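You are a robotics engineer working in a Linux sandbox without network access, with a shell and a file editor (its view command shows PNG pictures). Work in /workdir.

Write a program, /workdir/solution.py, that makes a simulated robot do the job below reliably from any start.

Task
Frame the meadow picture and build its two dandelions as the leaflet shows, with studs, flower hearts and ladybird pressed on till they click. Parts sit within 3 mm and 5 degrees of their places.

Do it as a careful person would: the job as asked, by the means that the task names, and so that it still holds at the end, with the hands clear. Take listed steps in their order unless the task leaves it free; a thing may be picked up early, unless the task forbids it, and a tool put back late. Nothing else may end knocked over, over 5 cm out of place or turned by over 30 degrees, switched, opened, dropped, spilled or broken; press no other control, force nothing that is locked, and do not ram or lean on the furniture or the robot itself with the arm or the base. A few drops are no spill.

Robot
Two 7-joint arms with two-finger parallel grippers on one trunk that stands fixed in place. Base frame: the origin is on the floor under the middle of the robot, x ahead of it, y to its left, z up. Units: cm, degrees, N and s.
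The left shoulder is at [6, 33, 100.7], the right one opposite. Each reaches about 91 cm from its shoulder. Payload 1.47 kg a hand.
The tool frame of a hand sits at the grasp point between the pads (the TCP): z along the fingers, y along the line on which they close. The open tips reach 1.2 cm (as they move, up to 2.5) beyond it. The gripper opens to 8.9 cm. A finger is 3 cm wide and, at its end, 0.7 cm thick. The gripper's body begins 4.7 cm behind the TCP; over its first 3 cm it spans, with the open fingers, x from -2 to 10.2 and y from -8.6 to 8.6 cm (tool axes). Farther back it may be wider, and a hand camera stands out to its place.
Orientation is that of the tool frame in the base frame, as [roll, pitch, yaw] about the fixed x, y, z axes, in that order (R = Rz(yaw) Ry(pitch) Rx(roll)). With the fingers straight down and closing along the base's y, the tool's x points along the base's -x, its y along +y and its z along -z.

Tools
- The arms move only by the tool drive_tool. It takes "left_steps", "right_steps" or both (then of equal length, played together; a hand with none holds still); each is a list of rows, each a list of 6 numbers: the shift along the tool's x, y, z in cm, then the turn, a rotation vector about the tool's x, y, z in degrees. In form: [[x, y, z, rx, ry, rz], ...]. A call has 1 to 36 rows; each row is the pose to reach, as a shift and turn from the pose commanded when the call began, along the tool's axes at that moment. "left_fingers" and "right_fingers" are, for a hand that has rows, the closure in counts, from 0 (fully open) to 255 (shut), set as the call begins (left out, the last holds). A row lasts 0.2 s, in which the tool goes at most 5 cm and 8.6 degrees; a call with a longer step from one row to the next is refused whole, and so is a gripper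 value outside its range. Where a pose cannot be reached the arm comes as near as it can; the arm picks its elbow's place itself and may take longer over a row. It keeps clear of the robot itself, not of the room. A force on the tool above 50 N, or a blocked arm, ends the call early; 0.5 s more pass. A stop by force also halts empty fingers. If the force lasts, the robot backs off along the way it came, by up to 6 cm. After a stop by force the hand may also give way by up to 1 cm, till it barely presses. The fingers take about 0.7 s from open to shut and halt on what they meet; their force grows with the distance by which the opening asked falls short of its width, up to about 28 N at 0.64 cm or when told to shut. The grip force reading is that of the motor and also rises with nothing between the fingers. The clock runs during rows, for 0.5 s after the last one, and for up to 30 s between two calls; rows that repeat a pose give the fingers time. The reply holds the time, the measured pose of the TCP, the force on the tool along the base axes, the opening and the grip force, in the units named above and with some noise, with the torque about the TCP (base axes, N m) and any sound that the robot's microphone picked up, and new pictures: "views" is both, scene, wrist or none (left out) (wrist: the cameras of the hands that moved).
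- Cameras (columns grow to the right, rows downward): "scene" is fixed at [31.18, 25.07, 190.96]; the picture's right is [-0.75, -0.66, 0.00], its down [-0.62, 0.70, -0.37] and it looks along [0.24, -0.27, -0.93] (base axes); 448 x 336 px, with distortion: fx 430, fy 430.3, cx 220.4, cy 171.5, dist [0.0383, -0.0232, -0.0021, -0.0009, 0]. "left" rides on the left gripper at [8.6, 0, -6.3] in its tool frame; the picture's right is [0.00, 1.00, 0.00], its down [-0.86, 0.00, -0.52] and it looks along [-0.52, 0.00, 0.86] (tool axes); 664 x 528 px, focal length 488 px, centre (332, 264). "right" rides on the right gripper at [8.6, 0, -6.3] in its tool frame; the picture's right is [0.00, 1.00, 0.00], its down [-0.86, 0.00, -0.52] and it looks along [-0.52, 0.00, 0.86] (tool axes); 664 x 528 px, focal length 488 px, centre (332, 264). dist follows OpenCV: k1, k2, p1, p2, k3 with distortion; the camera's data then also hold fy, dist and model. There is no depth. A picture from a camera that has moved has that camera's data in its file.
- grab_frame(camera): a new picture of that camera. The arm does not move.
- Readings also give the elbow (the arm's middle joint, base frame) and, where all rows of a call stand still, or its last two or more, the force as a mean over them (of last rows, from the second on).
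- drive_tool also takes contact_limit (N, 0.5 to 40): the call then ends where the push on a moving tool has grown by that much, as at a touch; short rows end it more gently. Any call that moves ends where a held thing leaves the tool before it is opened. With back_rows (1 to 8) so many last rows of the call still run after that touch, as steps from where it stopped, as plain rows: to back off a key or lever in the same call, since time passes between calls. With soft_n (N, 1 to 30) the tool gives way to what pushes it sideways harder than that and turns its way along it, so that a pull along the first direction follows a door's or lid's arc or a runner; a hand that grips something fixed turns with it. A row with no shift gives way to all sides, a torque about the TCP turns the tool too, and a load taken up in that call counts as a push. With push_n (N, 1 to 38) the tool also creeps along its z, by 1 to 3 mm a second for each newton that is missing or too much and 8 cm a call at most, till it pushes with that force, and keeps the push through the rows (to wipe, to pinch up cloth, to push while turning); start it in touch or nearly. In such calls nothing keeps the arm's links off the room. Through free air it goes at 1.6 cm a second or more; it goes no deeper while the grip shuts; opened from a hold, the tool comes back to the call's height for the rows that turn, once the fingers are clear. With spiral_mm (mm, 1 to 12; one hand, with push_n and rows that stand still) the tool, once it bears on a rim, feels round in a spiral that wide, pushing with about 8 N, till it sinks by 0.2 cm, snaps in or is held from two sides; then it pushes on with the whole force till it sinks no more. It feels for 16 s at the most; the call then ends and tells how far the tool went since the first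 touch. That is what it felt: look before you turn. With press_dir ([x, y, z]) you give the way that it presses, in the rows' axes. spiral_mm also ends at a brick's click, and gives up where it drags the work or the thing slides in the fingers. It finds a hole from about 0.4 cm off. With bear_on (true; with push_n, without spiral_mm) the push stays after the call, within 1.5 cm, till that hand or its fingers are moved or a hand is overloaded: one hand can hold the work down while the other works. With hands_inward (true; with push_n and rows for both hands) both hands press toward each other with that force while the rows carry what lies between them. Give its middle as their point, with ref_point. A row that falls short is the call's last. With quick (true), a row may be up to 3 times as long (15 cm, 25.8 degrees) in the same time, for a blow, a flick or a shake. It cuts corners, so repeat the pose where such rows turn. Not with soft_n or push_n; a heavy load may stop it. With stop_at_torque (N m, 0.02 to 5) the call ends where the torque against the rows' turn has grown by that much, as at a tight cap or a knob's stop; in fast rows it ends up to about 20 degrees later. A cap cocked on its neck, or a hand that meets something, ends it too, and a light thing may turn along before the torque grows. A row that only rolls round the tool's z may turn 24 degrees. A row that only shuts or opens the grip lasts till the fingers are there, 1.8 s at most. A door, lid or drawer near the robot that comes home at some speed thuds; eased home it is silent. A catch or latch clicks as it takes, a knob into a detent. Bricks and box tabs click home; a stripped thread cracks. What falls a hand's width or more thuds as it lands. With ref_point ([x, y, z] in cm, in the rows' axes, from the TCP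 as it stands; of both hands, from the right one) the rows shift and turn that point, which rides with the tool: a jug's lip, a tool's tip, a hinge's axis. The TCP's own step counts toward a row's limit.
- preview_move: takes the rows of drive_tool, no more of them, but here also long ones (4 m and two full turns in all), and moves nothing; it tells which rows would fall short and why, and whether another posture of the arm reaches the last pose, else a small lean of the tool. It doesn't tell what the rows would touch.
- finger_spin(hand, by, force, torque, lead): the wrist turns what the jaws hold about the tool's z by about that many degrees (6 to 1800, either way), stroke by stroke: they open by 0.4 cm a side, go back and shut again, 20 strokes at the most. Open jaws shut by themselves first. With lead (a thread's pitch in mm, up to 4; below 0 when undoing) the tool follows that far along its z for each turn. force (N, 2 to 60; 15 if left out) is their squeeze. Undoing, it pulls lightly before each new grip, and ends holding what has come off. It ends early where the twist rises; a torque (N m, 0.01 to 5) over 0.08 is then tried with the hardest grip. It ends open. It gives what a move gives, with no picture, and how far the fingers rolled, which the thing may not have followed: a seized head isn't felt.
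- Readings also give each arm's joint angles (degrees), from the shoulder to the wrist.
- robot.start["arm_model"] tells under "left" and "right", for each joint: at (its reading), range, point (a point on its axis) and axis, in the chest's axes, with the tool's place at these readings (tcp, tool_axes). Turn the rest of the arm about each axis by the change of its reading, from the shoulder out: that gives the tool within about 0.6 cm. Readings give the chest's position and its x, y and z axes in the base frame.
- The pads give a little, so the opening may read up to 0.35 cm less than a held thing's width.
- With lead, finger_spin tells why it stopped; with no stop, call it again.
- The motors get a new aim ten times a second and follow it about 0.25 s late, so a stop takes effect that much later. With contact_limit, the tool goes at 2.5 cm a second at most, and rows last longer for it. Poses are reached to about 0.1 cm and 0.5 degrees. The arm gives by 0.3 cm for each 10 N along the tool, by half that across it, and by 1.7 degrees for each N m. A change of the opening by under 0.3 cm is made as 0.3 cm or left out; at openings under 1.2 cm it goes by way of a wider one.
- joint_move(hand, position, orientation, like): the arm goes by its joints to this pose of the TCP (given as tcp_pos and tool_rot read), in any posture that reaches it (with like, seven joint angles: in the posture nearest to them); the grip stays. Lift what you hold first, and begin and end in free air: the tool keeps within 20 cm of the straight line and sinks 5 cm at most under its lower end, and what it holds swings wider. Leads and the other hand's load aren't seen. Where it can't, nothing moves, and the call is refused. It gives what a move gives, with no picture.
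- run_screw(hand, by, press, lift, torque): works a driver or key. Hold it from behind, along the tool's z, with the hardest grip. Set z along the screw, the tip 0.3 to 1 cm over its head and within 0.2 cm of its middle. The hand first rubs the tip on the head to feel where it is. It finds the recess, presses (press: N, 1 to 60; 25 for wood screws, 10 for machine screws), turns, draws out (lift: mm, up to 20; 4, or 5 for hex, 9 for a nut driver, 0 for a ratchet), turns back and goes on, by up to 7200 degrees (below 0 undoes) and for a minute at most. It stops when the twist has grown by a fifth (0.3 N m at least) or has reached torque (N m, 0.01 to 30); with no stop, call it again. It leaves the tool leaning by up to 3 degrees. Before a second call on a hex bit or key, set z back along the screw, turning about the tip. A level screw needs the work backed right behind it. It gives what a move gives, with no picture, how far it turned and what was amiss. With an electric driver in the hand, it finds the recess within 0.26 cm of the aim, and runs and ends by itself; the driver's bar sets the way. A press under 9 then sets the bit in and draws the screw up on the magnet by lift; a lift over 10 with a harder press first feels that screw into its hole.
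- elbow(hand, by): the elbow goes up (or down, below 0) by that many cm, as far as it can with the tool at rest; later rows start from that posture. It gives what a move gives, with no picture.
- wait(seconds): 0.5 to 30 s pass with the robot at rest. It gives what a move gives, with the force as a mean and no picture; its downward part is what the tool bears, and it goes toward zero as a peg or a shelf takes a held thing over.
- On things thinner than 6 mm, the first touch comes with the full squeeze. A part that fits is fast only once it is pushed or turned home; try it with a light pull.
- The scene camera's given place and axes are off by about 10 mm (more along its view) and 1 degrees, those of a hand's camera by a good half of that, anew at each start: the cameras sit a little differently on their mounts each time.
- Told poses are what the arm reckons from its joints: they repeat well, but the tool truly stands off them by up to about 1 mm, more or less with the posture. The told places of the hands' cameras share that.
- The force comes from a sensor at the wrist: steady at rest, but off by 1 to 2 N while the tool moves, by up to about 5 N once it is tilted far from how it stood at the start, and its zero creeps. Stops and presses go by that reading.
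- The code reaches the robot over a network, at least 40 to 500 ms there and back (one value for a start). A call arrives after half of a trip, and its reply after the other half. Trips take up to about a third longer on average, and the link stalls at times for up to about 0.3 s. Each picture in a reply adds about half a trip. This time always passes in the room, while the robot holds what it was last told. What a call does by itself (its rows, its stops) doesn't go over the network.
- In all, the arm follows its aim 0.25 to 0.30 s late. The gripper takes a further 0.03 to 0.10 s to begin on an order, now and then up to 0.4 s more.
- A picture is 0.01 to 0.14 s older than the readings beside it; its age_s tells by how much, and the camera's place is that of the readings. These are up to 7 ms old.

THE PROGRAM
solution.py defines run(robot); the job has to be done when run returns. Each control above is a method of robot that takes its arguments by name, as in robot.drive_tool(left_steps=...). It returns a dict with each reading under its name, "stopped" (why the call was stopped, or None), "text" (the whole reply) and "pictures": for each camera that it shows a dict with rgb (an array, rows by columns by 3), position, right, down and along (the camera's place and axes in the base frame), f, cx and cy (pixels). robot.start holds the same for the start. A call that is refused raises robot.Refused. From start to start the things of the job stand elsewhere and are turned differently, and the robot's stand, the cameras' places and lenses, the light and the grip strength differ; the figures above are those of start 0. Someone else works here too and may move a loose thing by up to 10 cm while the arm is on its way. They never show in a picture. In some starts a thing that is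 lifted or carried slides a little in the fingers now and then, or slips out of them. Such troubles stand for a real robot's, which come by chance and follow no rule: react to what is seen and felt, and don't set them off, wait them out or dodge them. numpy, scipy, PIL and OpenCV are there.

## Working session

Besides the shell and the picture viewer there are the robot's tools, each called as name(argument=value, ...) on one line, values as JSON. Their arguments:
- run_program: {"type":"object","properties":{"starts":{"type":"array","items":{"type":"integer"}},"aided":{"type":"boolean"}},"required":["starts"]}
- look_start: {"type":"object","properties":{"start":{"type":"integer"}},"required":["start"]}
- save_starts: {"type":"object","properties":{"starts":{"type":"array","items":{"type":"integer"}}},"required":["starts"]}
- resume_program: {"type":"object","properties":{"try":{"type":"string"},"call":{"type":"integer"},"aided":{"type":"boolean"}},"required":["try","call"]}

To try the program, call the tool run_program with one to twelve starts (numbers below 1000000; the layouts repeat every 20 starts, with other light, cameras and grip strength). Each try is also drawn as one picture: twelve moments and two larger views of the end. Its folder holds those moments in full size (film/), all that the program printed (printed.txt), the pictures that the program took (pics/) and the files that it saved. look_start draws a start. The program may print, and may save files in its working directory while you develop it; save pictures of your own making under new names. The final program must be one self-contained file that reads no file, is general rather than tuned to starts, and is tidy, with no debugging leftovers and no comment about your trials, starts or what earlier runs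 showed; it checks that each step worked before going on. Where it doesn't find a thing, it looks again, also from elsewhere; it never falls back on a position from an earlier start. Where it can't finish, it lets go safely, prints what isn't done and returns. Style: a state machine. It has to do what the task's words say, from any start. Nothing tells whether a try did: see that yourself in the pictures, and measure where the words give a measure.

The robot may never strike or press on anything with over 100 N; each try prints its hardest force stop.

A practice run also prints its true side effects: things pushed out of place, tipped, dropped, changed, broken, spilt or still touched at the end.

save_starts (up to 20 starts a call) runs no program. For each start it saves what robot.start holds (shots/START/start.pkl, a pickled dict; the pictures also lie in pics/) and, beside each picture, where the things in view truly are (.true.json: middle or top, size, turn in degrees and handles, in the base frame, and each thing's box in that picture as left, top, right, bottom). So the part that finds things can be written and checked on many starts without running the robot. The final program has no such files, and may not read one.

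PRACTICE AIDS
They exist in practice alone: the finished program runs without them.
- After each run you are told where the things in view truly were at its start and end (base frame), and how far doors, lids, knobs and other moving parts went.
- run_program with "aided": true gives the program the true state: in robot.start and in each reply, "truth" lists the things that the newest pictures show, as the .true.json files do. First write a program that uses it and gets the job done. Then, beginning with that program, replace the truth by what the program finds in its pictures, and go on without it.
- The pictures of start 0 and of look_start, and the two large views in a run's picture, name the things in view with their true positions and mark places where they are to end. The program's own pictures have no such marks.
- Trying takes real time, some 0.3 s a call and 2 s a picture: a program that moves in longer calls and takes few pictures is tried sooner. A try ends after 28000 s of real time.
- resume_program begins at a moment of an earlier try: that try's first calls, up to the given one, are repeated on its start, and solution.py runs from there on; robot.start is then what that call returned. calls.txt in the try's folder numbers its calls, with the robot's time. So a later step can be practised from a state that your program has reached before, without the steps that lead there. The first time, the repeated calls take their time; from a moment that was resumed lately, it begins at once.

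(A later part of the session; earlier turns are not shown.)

View /workdir/v/s2.png

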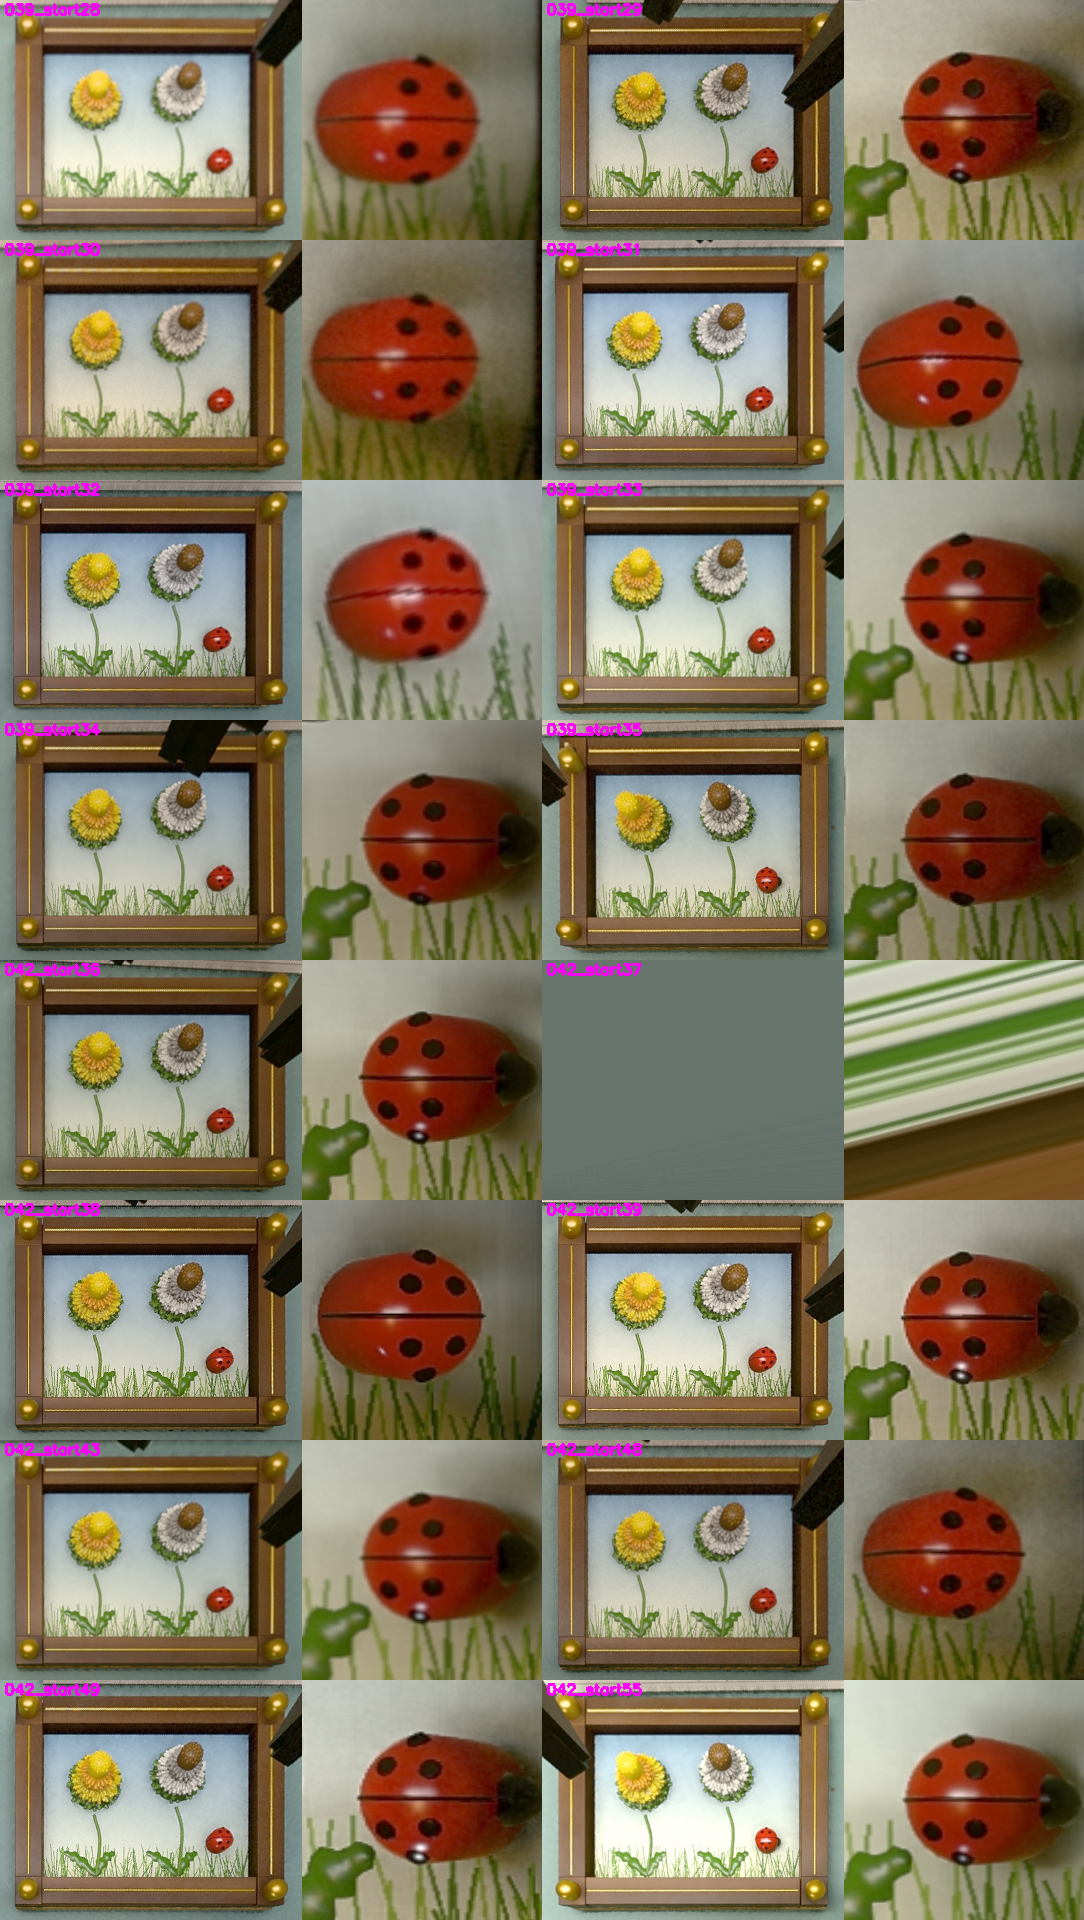

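```bash
cd /workdir; cat src/[a-g]_*.py | awk 'length>100{n++} length>105{m++} length>110{k++} END{print n,m,k}'; grep -n "" src/[a-g]_*.py | awk -F: '{l=$0; sub(/^[^:]*:[^:]*:/,"",l); if(length(l)>105) print}' | grep -v "log(\|debug(" | cut -c5-; grep -n "log(\|debug(" src/[a-g]_*.py | grep -v "np.log(" | cut -c5-100
```

```text
60 24 10
b_kit.py:49:        points = lattice(zip(corners.min(0) + 0.2, corners.max(0) - 0.2), 1.1 if self.is_rail else self.width / 7)
c_view.py:305:        return refine([view], Shape(marks=kind.shape.marks), pose, freedoms([length * 0.05]), [], (3, 2))[0]
e_scene.py:164:        return self.cover() + [piece for part in self.loose if part is not without for piece in part.cover()]
e_scene.py:190:            parts = (guess.measure(view, cover + [c for p in known if not p.overlaps(guess) for c in p.cover()])
e_scene.py:196:        found += measured(p for p in self.loose if not any(p.kind is q.kind and p.overlaps(q) for q in found)
e_scene.py:197:                          and view.shows(apply(p.pose, p.kind.skin), cover).sum() > (6 if p.kind.is_rail else 30))
e_scene.py:220:        fine, s2 = refine([view], BOARD, board, freedoms([X * 0.05, Y * 0.05], [Z * 0.25]), [*cover, *parts], (3, 2, 2))
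e_scene.py:229:        fine, support = fit(view, step.pegs, board, freedoms([X * 0.06, Y * 0.06]), cover + rest, (3, 2, 2))
e_scene.py:244:            return support > 0.6 and kind.gaps(pose, seat).max() < 0.55 and Part(kind, pose).striped(view, cover)
e_scene.py:279:        reached = np.arange(FINE.shape[0])[:, None] >= np.median(table.argmax(0)[table.any(0)]) + 4 * FINE.per_cm
e_z_fallen.py:39:    return cv2.GaussianBlur(cv2.morphologyEx(shade, cv2.MORPH_BLACKHAT, disc).clip(0, 1), None, radius / 2)
e_z_fallen.py:64:            area = spread_of(pixels) * np.sum(rays ** 2, axis=1) / view.focal ** 2 / spread_of(points[:, :2])
e_z_fallen.py:108:    """The fallen ring's pose with its ribbed face where the pictures show it; its underside is smooth."""
e_z_fallen.py:146:        fits.append(((support - 0.45 - misfit * (0.15 if kind.is_rail else 0.7)) * shown ** 0.5, support, pose, misfit))
e_z_fallen.py:159:        levels = np.dstack([FINE.morph(scene.heights(), way, 0.4) for way in (cv2.MORPH_ERODE, cv2.MORPH_DILATE)])
f_plan.py:270:                cost += np.interp(max(spare[h] for h in takers[step]), (-5, -3, 0, 1.5), (1, 0.4, 0.3, 0))
f_plan.py:280:        start, end = (self.stood_up(hand, pose, points) if steep(pose) else pose for pose in (first, last))
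g_job.py:252:        return State.GIVE_UP if self.impasses > 3 else State.FIND_FALLEN if part.fallen else State.FIND_MOVED
g_job.py:559:        cells = FINE.within(0.6 * distance, place) & (sum(FINE.within(2, miss) for miss in self.misses) < 2)
g_job.py:575:            near = any(p.kind is lost.kind and norm(at(p.pose) - at(lost.pose)) < 14 for p in scene.loose)
g_job.py:604:            load = self.plan.part.kind.shape.cover(view.tool @ self.plan.grip, 0.2) if self.holding else []
c_view.py:250:    log("cal", misses, at(board), yaw_of(board), at(hand.camera_error))
c_view.py:300:    log("grip", support, at(inv(view.tool) @ pose) - at(grip), turn_of(inv(view.to
d_hand.py:240:        log("width", self.width)
e_scene.py:221:        log("board", support, at(board) - at(self.board), yaw_of(board) - yaw_of(
e_scene.py:230:        log("pegs", support, at(fine) - at(board))
e_scene.py:242:            log("check", str(step), support, kind.gaps(pose, seat))
e_scene.py:243:            debug(view, [(kind.shape, pose), (self.assembly, self.board)], kind.s
e_scene.py:248:        log("check", str(step), support, norm(at(pose) - at(seat)), colour)
e_scene.py:249:        debug(view, [(kind.shape, pose), (self.assembly, self.board)], kind.shape
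e_z_fallen.py:93:        log("fallen", scores.max(), middles[best], norm(lean_of(pose)))
e_z_fallen.py:113:    log("ribs", np.array(ribbed) * 100)
e_z_fallen.py:147:    log("way", sorted([(round(s, 1), u, round(norm(lean_of(p))), m) for s, u, 
g_job.py:357:        debug(view, [(kind.shape, held), (scene.assembly, seat @ inv(step.seat))], 
g_job.py:389:        log("touch", at(hand.pose) - at(seated))
g_job.py:391:        log("insert", gaps, step.depth, hand.clicked)
g_job.py:395:            log("spiral", gaps, at(hand.pose) - at(seated))
g_job.py:401:            log("eased", self.gaps())
g_job.py:445:            log("press", force, hand.clicked, at(hand.pose) - at(touch))
g_job.py:483:        log("slid", at(scene.board) - at(self.destination), yaw_of(scene.board) - y
g_job.py:583:        log("LOST", at(lost.pose))
g_job.py:596:        log("FOUND", apply(part.pose, part.kind.middle), part.tilt, part.fallen)
```

```bash
cd /workdir; grep -n "" src/[a-g]_*.py | awk -F: '{l=$0; sub(/^[^:]*:[^:]*:/,"",l); if(length(l)>100 && length(l)<=105) print}' | grep -v " log(\|debug(" | cut -c5-
```

```text
b_kit.py:71:    marks = [circle(0.405, z, (s * hole, 0))[::way] for s in (1, -1) for z, way in zip(tongue, (-1, 1))]
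c_view.py:173:    for spread, blur, count in ((1.1, 3, 2500), (0.35, 3, 1200), (0.15, 1.5, 1200), (0.05, 1.5, 600)):
c_view.py:204:            rows.append((np.sum(view.flow(points, free, at(pose)) * normals, axis=2), offsets, weights))
c_view.py:224:    matches = [refine([v], BOARD, search(v, BOARD, board, loose, []), freedoms(np.eye(3), np.eye(3)),
c_view.py:261:    spots = np.minimum(np.hypot(abs(x) - 0.36, abs(y) - 0.5), np.hypot(x, abs(y) - 0.97) + (z < 1.1))
d_hand.py:174:                                          orientation=angles.tolist(), like=self.posture(pose).tolist())
d_hand.py:187:        for pose in self.between(self.aim, goal, stride, 25 if steep(self.aim) or steep(goal) else 400):
e_scene.py:71:            beyond = [lattice([(x, x), (-0.8, 0.8), (0, 0)], 0.4) for x in (half + 0.5, -half - 0.5)]
e_scene.py:72:            return float(not any(self.coloured(view, end, cover + self.cover()) > 0.3 for end in beyond))
e_scene.py:73:        around = view.share(is_bare, apply(self.pose, circle(half + 0.3, 0)), cover + self.cover(0.2))
e_scene.py:114:        return np.transpose([COARSE.read(like, middles[:, None] + apply(turn, probes)[:, :2]).mean(1)
e_scene.py:198:        rivals = [[other.votes for other in found + known if other.overlaps(part)] for part in found]
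e_scene.py:211:        self.loose = [p for p in self.loose if any(p.kind is q.kind and p.overlaps(q) for q in known)]
e_scene.py:228:        rest = sum((done.shape for done in self.mounted), Shape(BOARD.solids[:2])).cover(board, 0.02)
e_z_fallen.py:30:            usual = np.maximum(usual, view.mask([piece], 8) * like_tint(np.median(tints[own], axis=0)))
e_z_fallen.py:56:        self.holes = [dark_spots(view, d) * (not kind.shape.solids) for view, d in zip(views, distances)]
e_z_fallen.py:83:        steps = np.array([[2, 0.6, 0.6], [0.6, 0.1, 0.1]] if kind.is_rail else [[0.5] * 3, [0.6] * 3])
e_z_fallen.py:84:        for spread, count in zip(np.geomspace(2, 0.1, 10), (200, 150, 100, 60, 40, 30, 20, 20, 20, 20)):
f_plan.py:42:    return inv(shifted(tool, (along - side * inset, 0, 0.75 if kind.is_rail else 0.17) - low_corner))
f_plan.py:140:            if all(hand.spare(pose) > 0 for pose in (tool, back, self.raised(tool, hand_points(0)))):
f_plan.py:153:        plans = (next(self.picks(part, hand, to_mount), None) for part in parts for hand in self.hands)
f_plan.py:195:            kernel = FINE.oblong(half, yaw, 16) if kind.is_rail else FINE.disc(half[1] + 2 * part.fallen)
f_plan.py:210:            return any(way.cost < NO_TURN_COST for way in then.best_picks([moved], part.kind.is_rail))
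f_plan.py:228:        """A plan that turns a fallen part up, or takes it to its seat or the free table; or None."""
f_plan.py:243:            room = min(self.relief().room(hand.body(pose @ frame(-16 * Z), 5)) for hand, pose in poses)
f_plan.py:277:        """Poses that lead the hand clear of everything to the goal, and how far it may swing at once."""
f_plan.py:283:            return tool_pose(place, hand.outward(place) + hand.wind(pose), lean_of(pose @ FINGERS_DOWN))
g_job.py:51:                state = self.give_up() if self.effort > PATIENCE else getattr(self, state.name.lower())()
g_job.py:166:        hand.swing(hand.first_in_reach(*(tool_pose(p, yaw_of(board) + 90 * hand.side) for p in places)))
g_job.py:205:        """Decides what comes next: a rescue, a search, a slide of the board, a relay or a mounting."""
g_job.py:321:        """Passes a rail that is held the wrong way up to the other hand, which takes it from above."""
g_job.py:364:            self.seat = twisted(self.seat, np.r_[0, 0, 0, Z * (0, 0, 0.5, -0.5)[plan.tries - 1]], hole)
g_job.py:375:        """Draws a rail toward the corner at its low end, so that the other end clears its neighbour."""
g_job.py:487:        """Puts the board back where it stood, and takes the hand away to where it sees the picture."""
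```

```bash
cd /workdir && ls && ls src dev && wc -l src/*.py && cat dev/mk.sh
```

```text
__pycache__
dev
pics
runs
shots
solution.py
src
src_old1
src_old2
src_old3
src_old4
src_old5
src_old6
src_old7
start0
v
dev:
b1.py
base.py
core0.py
crop.py
dbg.py
drop.py
drops.py
ed.py
end.py
fe.py
fitgeo.py
fneg.py
fs
fs.py
fv.py
geo.pkl
geo.py
held.py
jm.py
lay.py
ld.py
lib.py
m.py
mk.sh
mkset.py
model_run.py
mp.py
res.sh
resume_part.py
run_dev.py
runs
sh.py
sh1.py
shots
slip.py
slip2.py
survey_run.py
t1.py
t10.py
t11.py
t12.py
t13.py
t14.py
t15.py
t16.py
t17.py
t18.py
t19.py
t2.py
t20.py
t21.py
t22.py
t23.py
t24.py
t25.py
t3.py
t30.py
t31.py
t32.py
t33.py
t34.py
t35.py
t36.py
t37.py
t38.py
t39.py
t4.py
t40.py
t41.py
t42.py
t43.py
t44.py
t45.py
t46.py
t47.py
t5.py
t6.py
t7.py
t8.py
t9.py
touch.py
tri.py
turn.py
v
x1.py

src:
a_geometry.py
b_kit.py
c_view.py
d_hand.py
e_scene.py
e_z_fallen.py
f_plan.py
g_job.py
h_dev.py
   167 src/a_geometry.py
   149 src/b_kit.py
   396 src/c_view.py
   258 src/d_hand.py
   299 src/e_scene.py
   167 src/e_z_fallen.py
   308 src/f_plan.py
   630 src/g_job.py
     4 src/h_dev.py
  2378 total
#!/bin/bash
cd /workdir
cat src/[a-y]_*.py > dev/lib.py
if [ -n "$1" ]; then cat dev/lib.py "$1" > solution.py; fi
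python3 -m py_compile solution.py
```

```bash
cd /workdir && cat src/g_job.py
```

```text
# ---------------------------------------------------------------- the job

class State(Enum):
    FIND_BOARD = auto()
    CALIBRATE = auto()
    SEARCH = auto()
    CHOOSE = auto()
    SLIDE = auto()
    PICK = auto()
    RELAY = auto()
    HAND_OVER = auto()
    ALIGN = auto()
    INSERT = auto()
    CHECK = auto()
    RETAKE = auto()
    PRESS = auto()
    RESTORE = auto()
    RECOVER = auto()
    SET_ASIDE = auto()
    FIND_MOVED = auto()
    FIND_FALLEN = auto()
    REFIND_BOARD = auto()
    GIVE_UP = auto()
    DONE = auto()


PATIENCE = 70    # states that one step of the leaflet may take
SEARCHES = ((48, 330), (46, 250), (32, 150), (40, 30), (26, 90))    # distance, right hand's wind
BOARD_VIEWS = ((0, 0, 40, 330), (-7, 0, 36, 255), (-3, -7, 42, 180), (0, 7, 34, 90))


class Job:
    """The state machine. Each state is a method that returns the next state."""

    def __init__(self, robot):
        self.robot = robot
        self.hands = [Hand(robot, "right"), Hand(robot, "left")]
        self.hand = self.hands[0]
        self.scene = self.plan = self.seat = self.destination = self.lost = self.trouble = None
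        self.holding = self.calibrated = self.unpressed = False
        self.effort = self.searches = self.slides = self.impasses = 0
        self.failures, self.misses, self.faults = [], [], []

    def run(self):
        state = State.FIND_BOARD
        while state is not State.DONE:
            self.effort += 1
            try:
                state = self.give_up() if self.effort > PATIENCE else getattr(self, state.name.lower())()
            except (Trouble, ValueError, self.robot.Refused) as trouble:
                print(f"{state.name}: {trouble}")
                self.trouble, state = trouble, State.RECOVER

    @property
    def steps(self):
        return LEAFLET[len(self.scene.mounted):] if self.scene else LEAFLET

    @property
    def idle_hand(self):
        return next(hand for hand in self.hands if hand is not self.hand)

    def planner(self):
        return Planner(self.scene, self.hands, self.hand, self.failures)

    def next_step(self):
        self.effort = self.searches = self.slides = self.impasses = 0
        self.failures, self.misses = [], []
        return State.CHOOSE

    # ---- moving about

    def use(self, hand):
        """Makes this the working hand; the other one goes out of its way."""
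        if hand is not self.hand:
            self.travel(self.hand.parking)
            self.hand = hand
        if hand.table:
            self.scene.board = shifted(self.scene.board, Z * (hand.table - self.scene.table))

    def travel(self, goal):
        hand, load = self.hand, np.zeros((0, 3))
        if self.holding:
            load = apply(self.plan.grip, self.plan.part.kind.shape.points)
        (start, *stops), stride = self.planner().route(hand, goal, load)
        if norm(at(start) - at(hand.aim)) > 0.5:
            hand.move(start)
        for stop in stops:
            hand.swing(stop, stride)
        if norm(at(goal) - at(stops[-1])) > 0.1:
            hand.move(goal)

    def look_at(self, target, distance, wind):
        """A picture of the target from a safe pose, or None if there is none."""
        hand, relief = self.hand, Relief(self.scene)
        for other in sorted(range(30, 331, 30), key=lambda w: abs(w - wind)):
            pose = hand.viewpoint(target, distance, other)
            if pose is not None and relief.room(hand.body(pose, hand.width)) == 3:
                self.travel(pose)
                return hand.look()
        return None

    def explore(self, distance, wind, around, enough=lambda: False):
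        """Looks over the working hand's half of the table, outward from a place."""
        scene, hand = self.scene, self.hand
        offset = FINE.xy - at(scene.home)[:2]
        todo = (hand.side * offset[..., 1] > -2) & (np.abs(offset) < (30, 52)).all(-1)
        hand.grip(FULL_OPENING)
        while not enough():
            table = FINE.morph(scene.level_ground(), cv2.MORPH_DILATE, 1.5)
            places = FINE.xy[FINE.morph(todo & table, cv2.MORPH_OPEN, 1.5)]
            if not len(places):
                return
            nearest = places[norm(places - around[:2], axis=1).argmin()]
            target = places[norm(places - nearest, axis=1) < 0.45 * distance].mean(0)
            todo &= ~FINE.within(5, target) & ~FINE.within(5, nearest)
            view = self.look_at(np.r_[target, scene.table], distance, hand.mirrored(wind))
            if view:
                scene.observe(view)
                seen = FINE.morph(FINE.from_above(view, scene.table)[1], cv2.MORPH_ERODE, 3)
                todo &= ~(seen & FINE.within(0.95 * distance, at(view.pose)))

    def lift(self):
        self.hand.move(self.planner().raised(self.hand.aim, hand_points(0)))

    def let_go(self):
        self.hand.grip(self.hand.width + RELEASE)
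        self.holding = False
        self.lift()

    # ---- getting to know the place

    def find_board(self):
        """Looks for the board from one place after another."""
        self.scene = None
        for hand in sorted(self.hands, key=lambda h: h is not self.hand):
            hand.forget_camera()
            if at(hand.pose)[2] < 100:
                hand.move(shifted(hand.aim, Z * 6), opening=FULL_OPENING)
        hand = self.hand = self.hands[0]
        self.hands[1].swing(self.hands[1].parking)
        for x, y, wind in ((62, -5, 330), (62, 15, 300), (72, -15, 300), (52, 0, 240)):
            hand.swing(hand.viewpoint(np.array([x, y, 76]), 50, wind))
            board = spot_board(hand.look(), BOARD, np.arange(64, 85, 2.5), [])
            if board is not None:
                self.scene = Scene(board)
                return State.CALIBRATE
        print("The picture board was not found.")
        return State.GIVE_UP

    def touch_board(self, board, views):
        """How much higher the board is felt to be than seen; adds two close pictures of it."""
        hand = self.hand
        touch = tool_pose(apply(board, (-8.7, 7 * hand.side, SLAB_TOP + tip_reach(0))),
                          yaw_of(board) - 90 * hand.side)
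        hand.swing(hand.first_in_reach(shifted(touch, (3, 0, 14)), shifted(touch, Z * 14)))
        views.append(hand.look())
        hand.move(shifted(touch, Z * 6), opening=0)
        if not hand.feel(shifted(touch, Z * -2.2), 2, 0.15):
            raise Trouble("the fingers did not meet the board")
        rise = Z * (at(hand.pose)[2] - at(touch)[2])
        hand.move(shifted(touch, Z * 12))
        hand.grip(FULL_OPENING)
        places = (apply(board, (-6, 4 * hand.side, 16)), at(hand.aim))
        hand.swing(hand.first_in_reach(*(tool_pose(p, yaw_of(board) + 90 * hand.side) for p in places)))
        views.append(hand.look())
        return rise

    def calibrate(self):
        """Each hand finds how its camera sits, feels the table's level and maps its side."""
        scene = self.scene
        for hand in self.hands:
            self.use(hand)
            views = []
            for x, y, distance, wind in BOARD_VIEWS:
                target = at(scene.board) + (x, y * hand.side, 0)
                hand.swing(hand.viewpoint(target, distance, hand.mirrored(wind)))
                views.append(hand.look())
            board = fit_camera(hand, views, scene.board, False)
            rise = self.touch_board(board, views)
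            hand.camera_error = inv(views[0].told) @ shifted(views[0].pose, rise)
            scene.board = scene.home = fit_camera(hand, views, shifted(board, rise), True)
            hand.doubt, hand.table, hand.table_colour = 0, scene.table, scene.table_colour(views[0])
            for view in views[:len(BOARD_VIEWS)]:
                scene.observe(view)
            self.explore(*SEARCHES[0], at(scene.board))
        self.calibrated = True
        return State.SEARCH if scene.missing() else State.CHOOSE

    def search(self):
        """Looks again for missing parts, each time from elsewhere."""
        scene, around = self.scene, at(self.hand.pose)
        self.searches += 1
        for hand in sorted(self.hands, key=lambda h: h is not self.hand):
            if scene.missing():
                self.use(hand)
                self.explore(*SEARCHES[self.searches % len(SEARCHES)], around,
                             lambda: not scene.missing())
        return State.SEARCH if scene.missing() and self.searches < 3 else State.CHOOSE

    # ---- one part

    def choose(self):
        """Decides what comes next: a rescue, a search, a slide of the board, a relay or a mounting."""
        scene, planner, steps = self.scene, self.planner(), self.steps
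        self.plan = None
        if not steps:
            return State.RESTORE
        kind, seat = steps[0].kind, scene.board @ steps[0].seat
        fallen = [part for part in scene.loose if part.fallen]
        if fallen:
            self.plan = planner.rescue(fallen[0], steps[0])
            return State.PICK if self.plan else self.way_out(fallen[:1])
        if kind in scene.missing() and self.searches < len(SEARCHES):
            return State.SEARCH
        parts = [part for part in scene.loose if part.kind is kind]
        if not parts:
            print(f"No {kind.name} was found.")
            return self.look_again(Part(kind, scene.board, fallen=True))
        shift, blockers = planner.slide(steps) if self.may_slide() else (np.zeros(3), [])
        if shift.any() and not blockers:
            return self.slide_by(shift)
        self.plan = (planner.relay(blockers, reserved=scene.footprint(2, shift))
                     or planner.direct(parts, seat) or planner.relay(parts, seat))
        return State.PICK if self.plan else self.way_out(parts)

    def may_slide(self):
        return bool(self.scene.mounted) and self.slides < 3

    def slide_by(self, shift):
        self.destination = shifted(self.scene.board, shift)
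        return State.SLIDE

    def way_out(self, parts):
        """For parts that no hand gets at: takes the board or a neighbour away, or looks again."""
        scene, planner = self.scene, self.planner()
        print(f"No way was found to take the {parts[0].kind.name}.")
        beside = [part for part in parts if -0.5 < part.gap(scene.board) < 3.5]
        if beside and self.may_slide():
            shift, blockers = planner.slide(self.steps, beside)
            if shift.any() and not blockers:
                return self.slide_by(shift)
        around = parts[0].footprint(3)
        neighbours = [p for p in scene.loose if p is not parts[0] and around[p.footprint()].any()]
        self.plan = planner.relay(neighbours, reserved=around) if self.impasses else None
        return State.PICK if self.plan else self.look_again(parts[0])

    def look_again(self, part):
        self.lost, self.misses = part, []
        self.impasses += 1
        return State.GIVE_UP if self.impasses > 3 else State.FIND_FALLEN if part.fallen else State.FIND_MOVED

    def pick(self):
        """Measures the part from close by and grips it."""
        scene, plan, old, kind = self.scene, self.plan, self.plan.part, self.plan.part.kind
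        self.use(plan.hand)
        self.hand.clicked = False
        self.hand.grip(plan.opening)
        self.travel(stand_off(kind, plan.pick))
        if old.fallen:
            scene.loose.remove(old)
            self.misses.append(apply(old.pose, kind.middle))
            self.hand.take(old, plan.pick)
            self.misses.pop()
            return self.picked()
        part = min((p for p in scene.observe(self.hand.look()) if p.kind is kind),
                   key=lambda p: norm(at(p.pose) - at(old.pose)), default=None)
        if part is None or not part.overlaps(old):
            scene.loose = [p for p in scene.loose if p is not old]
            raise Trouble(f"the {kind.name} is not where it was")
        turn = wrap(yaw_of(part.pose) - yaw_of(old.pose), kind.period) if kind.period else 0
        shift = at(part.pose) - at(old.pose)
        pick = twisted(plan.pick, np.r_[shift, Z * turn], at(old.pose))
        if (abs(turn) > 20 or norm(shift) > 1.5 or self.hand.spare(pick) < -0.5
                or not Relief(scene, part).room(self.hand.body(pick, plan.opening))):
            return State.CHOOSE
        self.hand.take(part, pick)
        plan.part, plan.pick = part, pick
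        if not self.measure_grip(self.hand.look()) and len(self.failures) < 3:
            raise Trouble(f"the {kind.name} does not lie between the fingers as it should")
        scene.ground |= part.footprint(0.4)
        scene.loose.remove(part)
        return self.picked()

    def picked(self):
        self.holding = True
        if self.plan.spot is not None:
            return State.RELAY
        return State.HAND_OVER if self.plan.part.overturned else State.ALIGN

    def measure_grip(self, view):
        """Fits the held part to the picture; tells whether it was found between the fingers."""
        if not self.hand.holds(self.plan.part):
            raise Trouble(f"the {self.plan.part.kind.name} is no longer held")
        pose = held_pose(view, self.plan.part.kind, self.plan.grip)
        if pose is not None:
            self.plan.grip = inv(view.tool) @ pose
        return pose is not None

    def relay(self):
        """Sets the held part down on the table."""
        plan, hand, planner = self.plan, self.hand, self.planner()
        way = planner.put(plan, plan.spot)
        if way is None:
            return State.SET_ASIDE
        self.travel(planner.raised(way[1], at(plan.grip)[None]))
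        if not plan.part.fallen:
            self.measure_grip(hand.look())
        put = flat(at(plan.spot), yaw_of(hand.pose @ plan.grip)) @ inv(plan.grip)
        hand.move(placed(put, at(hand.aim)))
        if not hand.feel(shifted(put, Z * -1), 2.5, 0.2):
            raise Trouble(f"the {plan.part.kind.name} did not meet the table")
        pose = hand.pose @ plan.grip
        plan.part.pose = self.scene.on_table(pose)
        self.scene.loose += [] if plan.part.fallen else [plan.part]
        self.let_go()
        return self.resumed()

    def hand_over(self):
        """Passes a rail that is held the wrong way up to the other hand, which takes it from above."""
        giver, plan, kind = self.hand, self.plan, self.plan.part.kind
        taker = idle = self.idle_hand
        give = self.planner().meeting(plan, taker)
        self.travel(giver.righted(give))
        giver.jump(give)
        self.measure_grip(giver.look())
        grip, part = grip_of(kind, 0, -5.2), Part(kind, np.eye(4))
        take = max((pose @ inv(grip) for pose in kind.alike(giver.pose @ plan.grip)),
                   key=lambda pose: norm(at(pose) - at(give)))
        taker.grip(kind.width + 2.5)
        taker.jump(take @ frame(-12 * Z))
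        try:
            taker.take(part, take)
            self.hand, self.plan, idle = taker, Plan(taker, part, take, grip, 0, 0), giver
        finally:
            idle.grip(idle.width + 2)
            idle.move(idle.aim @ frame(-12 * Z))
            idle.jump(idle.parking)
        taker.jump(taker.righted(take))
        return State.ALIGN

    def align(self):
        """Measures the held part and its peg in one picture."""
        scene, plan, hand, step = self.scene, self.plan, self.hand, self.steps[0]
        kind, planner = step.kind, self.planner()
        way = planner.put(plan, scene.board @ step.seat)
        if way is None or plan.tries > 3 or plan.part.kind is not kind:
            return State.SET_ASIDE
        plan.tries, plan.put = plan.tries + 1, way[1]
        self.travel(planner.hover(hand, kind, plan.put, plan.grip))
        view = hand.look()
        if not self.measure_grip(view):
            raise Trouble(f"the {kind.name} does not sit in the fingers as it should")
        held = view.tool @ plan.grip
        seat = scene.locate_seat(view, step, kind.shape.cover(held, 0.1))
        debug(view, [(kind.shape, held), (scene.assembly, seat @ inv(step.seat))], kind.shape.cover(held, -0.01))
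        turn = wrap(yaw_of(seat) - yaw_of(held), kind.period) if kind.period else 0
        if abs(turn) > 20 or norm(lean_of(held)) > 10:
            return State.ALIGN
        self.seat = flat(at(seat), yaw_of(held) + turn)
        if kind.is_rail:
            hole = min(apply(self.seat, kind.holes), key=lambda h: norm(h - at(view.pose)))
            self.seat = twisted(self.seat, np.r_[0, 0, 0, Z * (0, 0, 0.5, -0.5)[plan.tries - 1]], hole)
        return State.INSERT

    def gaps(self):
        """How far each hole of the held part stands above its place."""
        kind = self.plan.part.kind
        if kind.shape.solids:
            self.measure_grip(self.hand.look())
        return kind.gaps(self.hand.pose @ self.plan.grip, self.seat)

    def ease(self, low_end):
        """Draws a rail toward the corner at its low end, so that the other end clears its neighbour."""
        hand, board = self.hand, self.scene.board
        way = board[:3, :2] @ np.sign(apply(inv(board), low_end)[:2]) * 0.25
        hand.move(shifted(hand.aim, Z * 0.2), shifted(hand.aim, Z * 0.2 + way))
        hand.feel(shifted(hand.aim, -Z), 5, 0.15)

    def insert(self):
        """Lowers the part over its peg, and feels for the peg if it bears on the tip."""
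        plan, hand, step = self.plan, self.hand, self.steps[0]
        seated = self.seat @ inv(plan.grip)
        above = shifted(seated, Z * (step.depth + 0.8))
        hand.move(placed(above, np.r_[at(above)[:2], at(hand.aim)[2]]), above)
        hand.clicked = False
        hand.feel(shifted(seated, Z * -0.4), 5, 0.15)
        log("touch", at(hand.pose) - at(seated))
        gaps = self.gaps()
        log("insert", gaps, step.depth, hand.clicked)
        if gaps.min() > 0.42 and not hand.clicked:
            hand.spiral()
            gaps = self.gaps()
            log("spiral", gaps, at(hand.pose) - at(seated))
        beside = norm((at(hand.pose) - at(seated))[:2]) > 0.7
        if not hand.clicked and (beside or gaps.min() > 0.5 or gaps.max() > 0.5 + 0.4 * step.depth):
            raise Trouble(f"the {step.kind.name} did not go onto its peg")
        if step.kind is SHORT_RAIL and gaps.max() > 0.4:
            self.ease(apply(self.seat, step.kind.holes[gaps.argmin()]))
            log("eased", self.gaps())
        plan.put, plan.part.pose = hand.aim, self.seat
        self.let_go()
        return State.CHECK

    def check(self):
        """Looks whether the part sits on its seat: from near, then from afar and from the side."""
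        scene, hand, step = self.scene, self.hand, self.steps[0]
        sits = not step.kind.is_rail and (scene.shows_mounted(hand.look(), step) or hand.clicked)
        wind = hand.wind(self.plan.put)
        for side in sorted(((wind + 90) % 360, (wind - 90) % 360), key=lambda w: abs(w - 180)):
            view = not sits and self.look_at(at(self.seat), 30, side)
            sits = sits or view and scene.shows_mounted(view, step)
        return self.seated() if sits or self.plan.retakes > 1 else State.RETAKE

    def seated(self):
        step = self.steps[0]
        self.scene.mounted.append(step)
        self.unpressed = step.kind.clicks and not self.hand.clicked
        return State.PRESS if self.unpressed else self.next_step()

    def retake(self):
        """Grips again a part that does not seem to sit well on its seat."""
        plan = self.plan
        plan.retakes += 1
        self.travel(plan.put @ frame(-STAND_OFF * Z))
        self.hand.take(plan.part, plan.put)
        self.holding = True
        return State.ALIGN

    def press(self):
        """Presses the cap home with the tips of the shut fingers."""
        scene, plan, hand, step = self.scene, self.plan, self.plan.hand, self.scene.mounted[-1]
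        plan.presses += 1
        if plan.presses > 1 or norm((at(hand.aim) - at(plan.put))[:2]) > 0.5:
            self.use(hand)
            self.travel(plan.put @ frame(-STAND_OFF * Z))
            scene.locate_board(hand.look())
        top = apply(scene.board @ step.seat, Z * step.kind.height)
        touch = placed(plan.put, top - plan.put[:3, 2] * tip_reach(0))
        hand.move(placed(touch, np.r_[at(touch)[:2], at(hand.aim)[2] + 0.5]), opening=0)
        hand.move(shifted(touch, Z * 1.2))
        for force in (20, 28, 36):
            hand.feel(shifted(touch, Z * -3), force, 0.15)
            log("press", force, hand.clicked, at(hand.pose) - at(touch))
            hand.move(shifted(touch, Z * 1.2))
            if hand.clicked:
                break
        self.unpressed = False
        if not hand.clicked and plan.presses < 3:
            scene.mounted.pop()
            hand.move(plan.put @ frame(-STAND_OFF * Z), opening=plan.opening)
            return State.CHECK
        if not hand.clicked:
            self.faults.append(f"{step} did not click")
        return self.next_step()

    # ---- the board

    def slide(self):
        """Draws the board over the table by its near rail, which the pegs hold."""
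        scene, handle = self.scene, Part(LONG_RAIL, self.scene.board @ LEAFLET[0].seat)
        self.slides += 1
        way = self.destination @ inv(scene.board)
        plans = (next((plan for plan in self.planner().picks(handle, hand, False)
                       if hand.spare(way @ plan.pick) > 0.5 and plan.pick[2, 2] < -0.999), None)
                 for hand in self.hands)
        plan = min(filter(None, plans), key=lambda plan: plan.cost, default=None)
        if plan is None:
            raise Trouble("no hand can slide the board")
        hand, grip = plan.hand, inv(plan.pick) @ scene.board
        self.use(hand)
        hand.grip(plan.opening)
        self.travel(stand_off(LONG_RAIL, plan.pick))
        scene.locate_board(hand.look())
        hand.take(handle, scene.board @ inv(grip))
        try:
            hand.feel(scene.on_table(self.destination) @ inv(grip), 12, 0.5)
        finally:
            scene.board = scene.on_table(hand.pose @ grip)
        self.let_go()
        scene.locate_board(hand.look())
        log("slid", at(scene.board) - at(self.destination), yaw_of(scene.board) - yaw_of(self.destination))
        return State.CHOOSE

    def restore(self):
        """Puts the board back where it stood, and takes the hand away to where it sees the picture."""
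        scene = self.scene
        if norm((at(scene.board) - at(scene.home))[:2]) > 0.6 and self.may_slide():
            self.destination = scene.home
            return State.SLIDE
        if self.look_at(at(scene.board), 42, self.hand.mirrored(300)) is None:
            self.travel(self.hand.parking)
        print("Not done: " + ", ".join(self.faults) if self.faults else "The picture is finished.")
        return State.DONE

    # ---- when things go wrong

    def recover(self):
        """Gets the hand clear, and goes on according to what it holds."""
        plan, hand = self.plan, self.hand
        if not self.calibrated:
            return State.FIND_BOARD
        if plan:
            self.failures.append((plan.hand, plan.hand.wind(plan.pick)))
        if self.holding:
            plan.part.pose = placed(plan.part.pose, at(hand.pose @ plan.grip))
            plan.part.fallen |= not hand.holds(plan.part)
        if self.holding and hand.holds(plan.part):
            self.lift()
        else:
            self.let_go()
        return State.REFIND_BOARD if isinstance(self.trouble, BoardMoved) else self.resumed()

    def resumed(self):
        plan = self.plan
        if self.holding:
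            return self.picked() if plan.spot is None else State.SET_ASIDE
        if self.unpressed:
            return State.PRESS
        if plan is None or plan.part in self.scene.loose:
            return State.CHOOSE
        self.lost = plan.part
        return State.FIND_FALLEN if plan.part.fallen or len(self.failures) > 2 else State.FIND_MOVED

    def set_aside(self):
        """Finds a new spot for the held part, so that it can be taken anew."""
        plan, planner = self.plan, self.planner()
        plan.bad_spots += [] if plan.spot is None else [plan.spot]
        spots = (spot for spot in planner.spots(plan.part)
                 if all(norm(at(spot) - at(bad)) > 5 for bad in plan.bad_spots))
        plan.spot = next((spot for spot in spots if planner.put(plan, spot)), None)
        return State.GIVE_UP if plan.spot is None else State.RELAY

    def views_of(self, place, distance, winds):
        """Pictures of a place from several sides, one after the other."""
        if not self.holding:
            self.use(self.hand if self.hand.side * place[1] > -12 else self.idle_hand)
            self.hand.grip(FULL_OPENING)
        turn = 30 * (self.effort % 3 - 1)
        winds = sorted(winds, reverse=bool(self.hand.wind(self.hand.pose) > 180))
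        return filter(None, (self.look_at(place, distance, wind + turn) for wind in winds))

    def study(self, place, distance, winds):
        """All those pictures; they also show which known parts have been nudged."""
        views = list(self.views_of(place, distance, winds))
        for view in views:
            self.scene.refresh(view)
        return views

    def look_closely(self, kind, place):
        """Close pictures of a place, and the fallen part that they show there or None."""
        views = self.study(place, kind.length + 19, (60, 180, 300))
        return views, measure_fallen(views, kind, self.scene, place)

    def look_round(self, kind, place, distance):
        """The fallen part near a place, or None. Where two grips found nothing, it is not."""
        sighting = Sighting(self.study(place, distance, (100, 260)), kind, self.scene, place)
        cells = FINE.within(0.6 * distance, place) & (sum(FINE.within(2, miss) for miss in self.misses) < 2)
        for _ in range(2):
            pose = sighting.best(cells)
            if pose is None:
                break
            part = self.look_closely(kind, apply(pose, kind.middle))[1]
            if part:
                return part
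            cells &= ~Part(kind, pose).footprint(1.5)
        return None

    def find_moved(self):
        """Looks round the place from which a part was moved."""
        scene, lost = self.scene, self.lost
        for view in self.views_of(at(lost.pose), lost.kind.length + 30, (90, 180, 270)):
            scene.observe(view)
            near = any(p.kind is lost.kind and norm(at(p.pose) - at(lost.pose)) < 14 for p in scene.loose)
            if near and lost.kind not in scene.missing():
                break
        return State.FIND_FALLEN if lost.kind in scene.missing() else State.CHOOSE

    def find_fallen(self):
        """Looks for a part that has slipped out: on its peg, below the hand, then all over."""
        scene, lost, kind, step = self.scene, self.lost, self.lost.kind, self.steps[0]
        log("LOST", at(lost.pose))
        scene.loose = [part for part in scene.loose if part is not lost]
        seat, part = at(scene.board @ step.seat), None
        if self.plan and self.plan.put is not None and norm((at(lost.pose) - seat)[:2]) < 1.5:
            views, part = self.look_closely(kind, seat + kind.middle)
            astray = part and (part.tilt > 15 or norm(at(part.pose) - seat) > 0.6)
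            if not astray and any(scene.shows_mounted(view, step) for view in views):
                return self.seated()
        part = part or self.look_round(kind, at(scene.on_table(lost.pose)), kind.length + 30)
        for y in (0, 25, -25, 45):
            part = part or self.look_round(kind, at(scene.home) + (-5, y, 0), 48)
        if part is None:
            return State.SEARCH
        log("FOUND", apply(part.pose, part.kind.middle), part.tilt, part.fallen)
        scene.loose.append(part)
        return State.CHOOSE

    def refind_board(self):
        """Looks for the board from afar; someone may have moved it."""
        scene, before = self.scene, self.scene.board
        for view in self.views_of(at(before), 50, (60, 150, 240, 330)):
            load = self.plan.part.kind.shape.cover(view.tool @ self.plan.grip, 0.2) if self.holding else []
            spotted = spot_board(view, scene.assembly, [scene.table], load)
            scene.board = before if spotted is None else scene.on_table(spotted)
            with suppress(BoardMoved):
                scene.locate_board(view, load, 0.6)
                if norm(at(scene.board) - at(before)) > 1.5:
                    scene.home = shifted(scene.home, at(scene.board) - at(before))
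                return self.resumed()
        if self.holding:
            return State.SET_ASIDE
        print("The picture board was not found again.")
        return State.GIVE_UP

    def give_up(self):
        """Sets down what is held, takes the hand away and tells what is not done."""
        with suppress(Trouble, ValueError, self.robot.Refused):
            if self.holding and self.set_aside() is State.RELAY:
                self.relay()
        with suppress(Trouble, ValueError, self.robot.Refused):
            if self.holding:
                self.hand.feel(shifted(self.hand.aim, Z * -15), 2.5)
            if self.scene:
                self.let_go()
                self.travel(self.hand.parking)
        unpressed = [f"{self.scene.mounted[-1]} did not click"] if self.unpressed else []
        print("Not done:", ", ".join(self.faults + unpressed + [str(step) for step in self.steps]))
        return State.DONE
```

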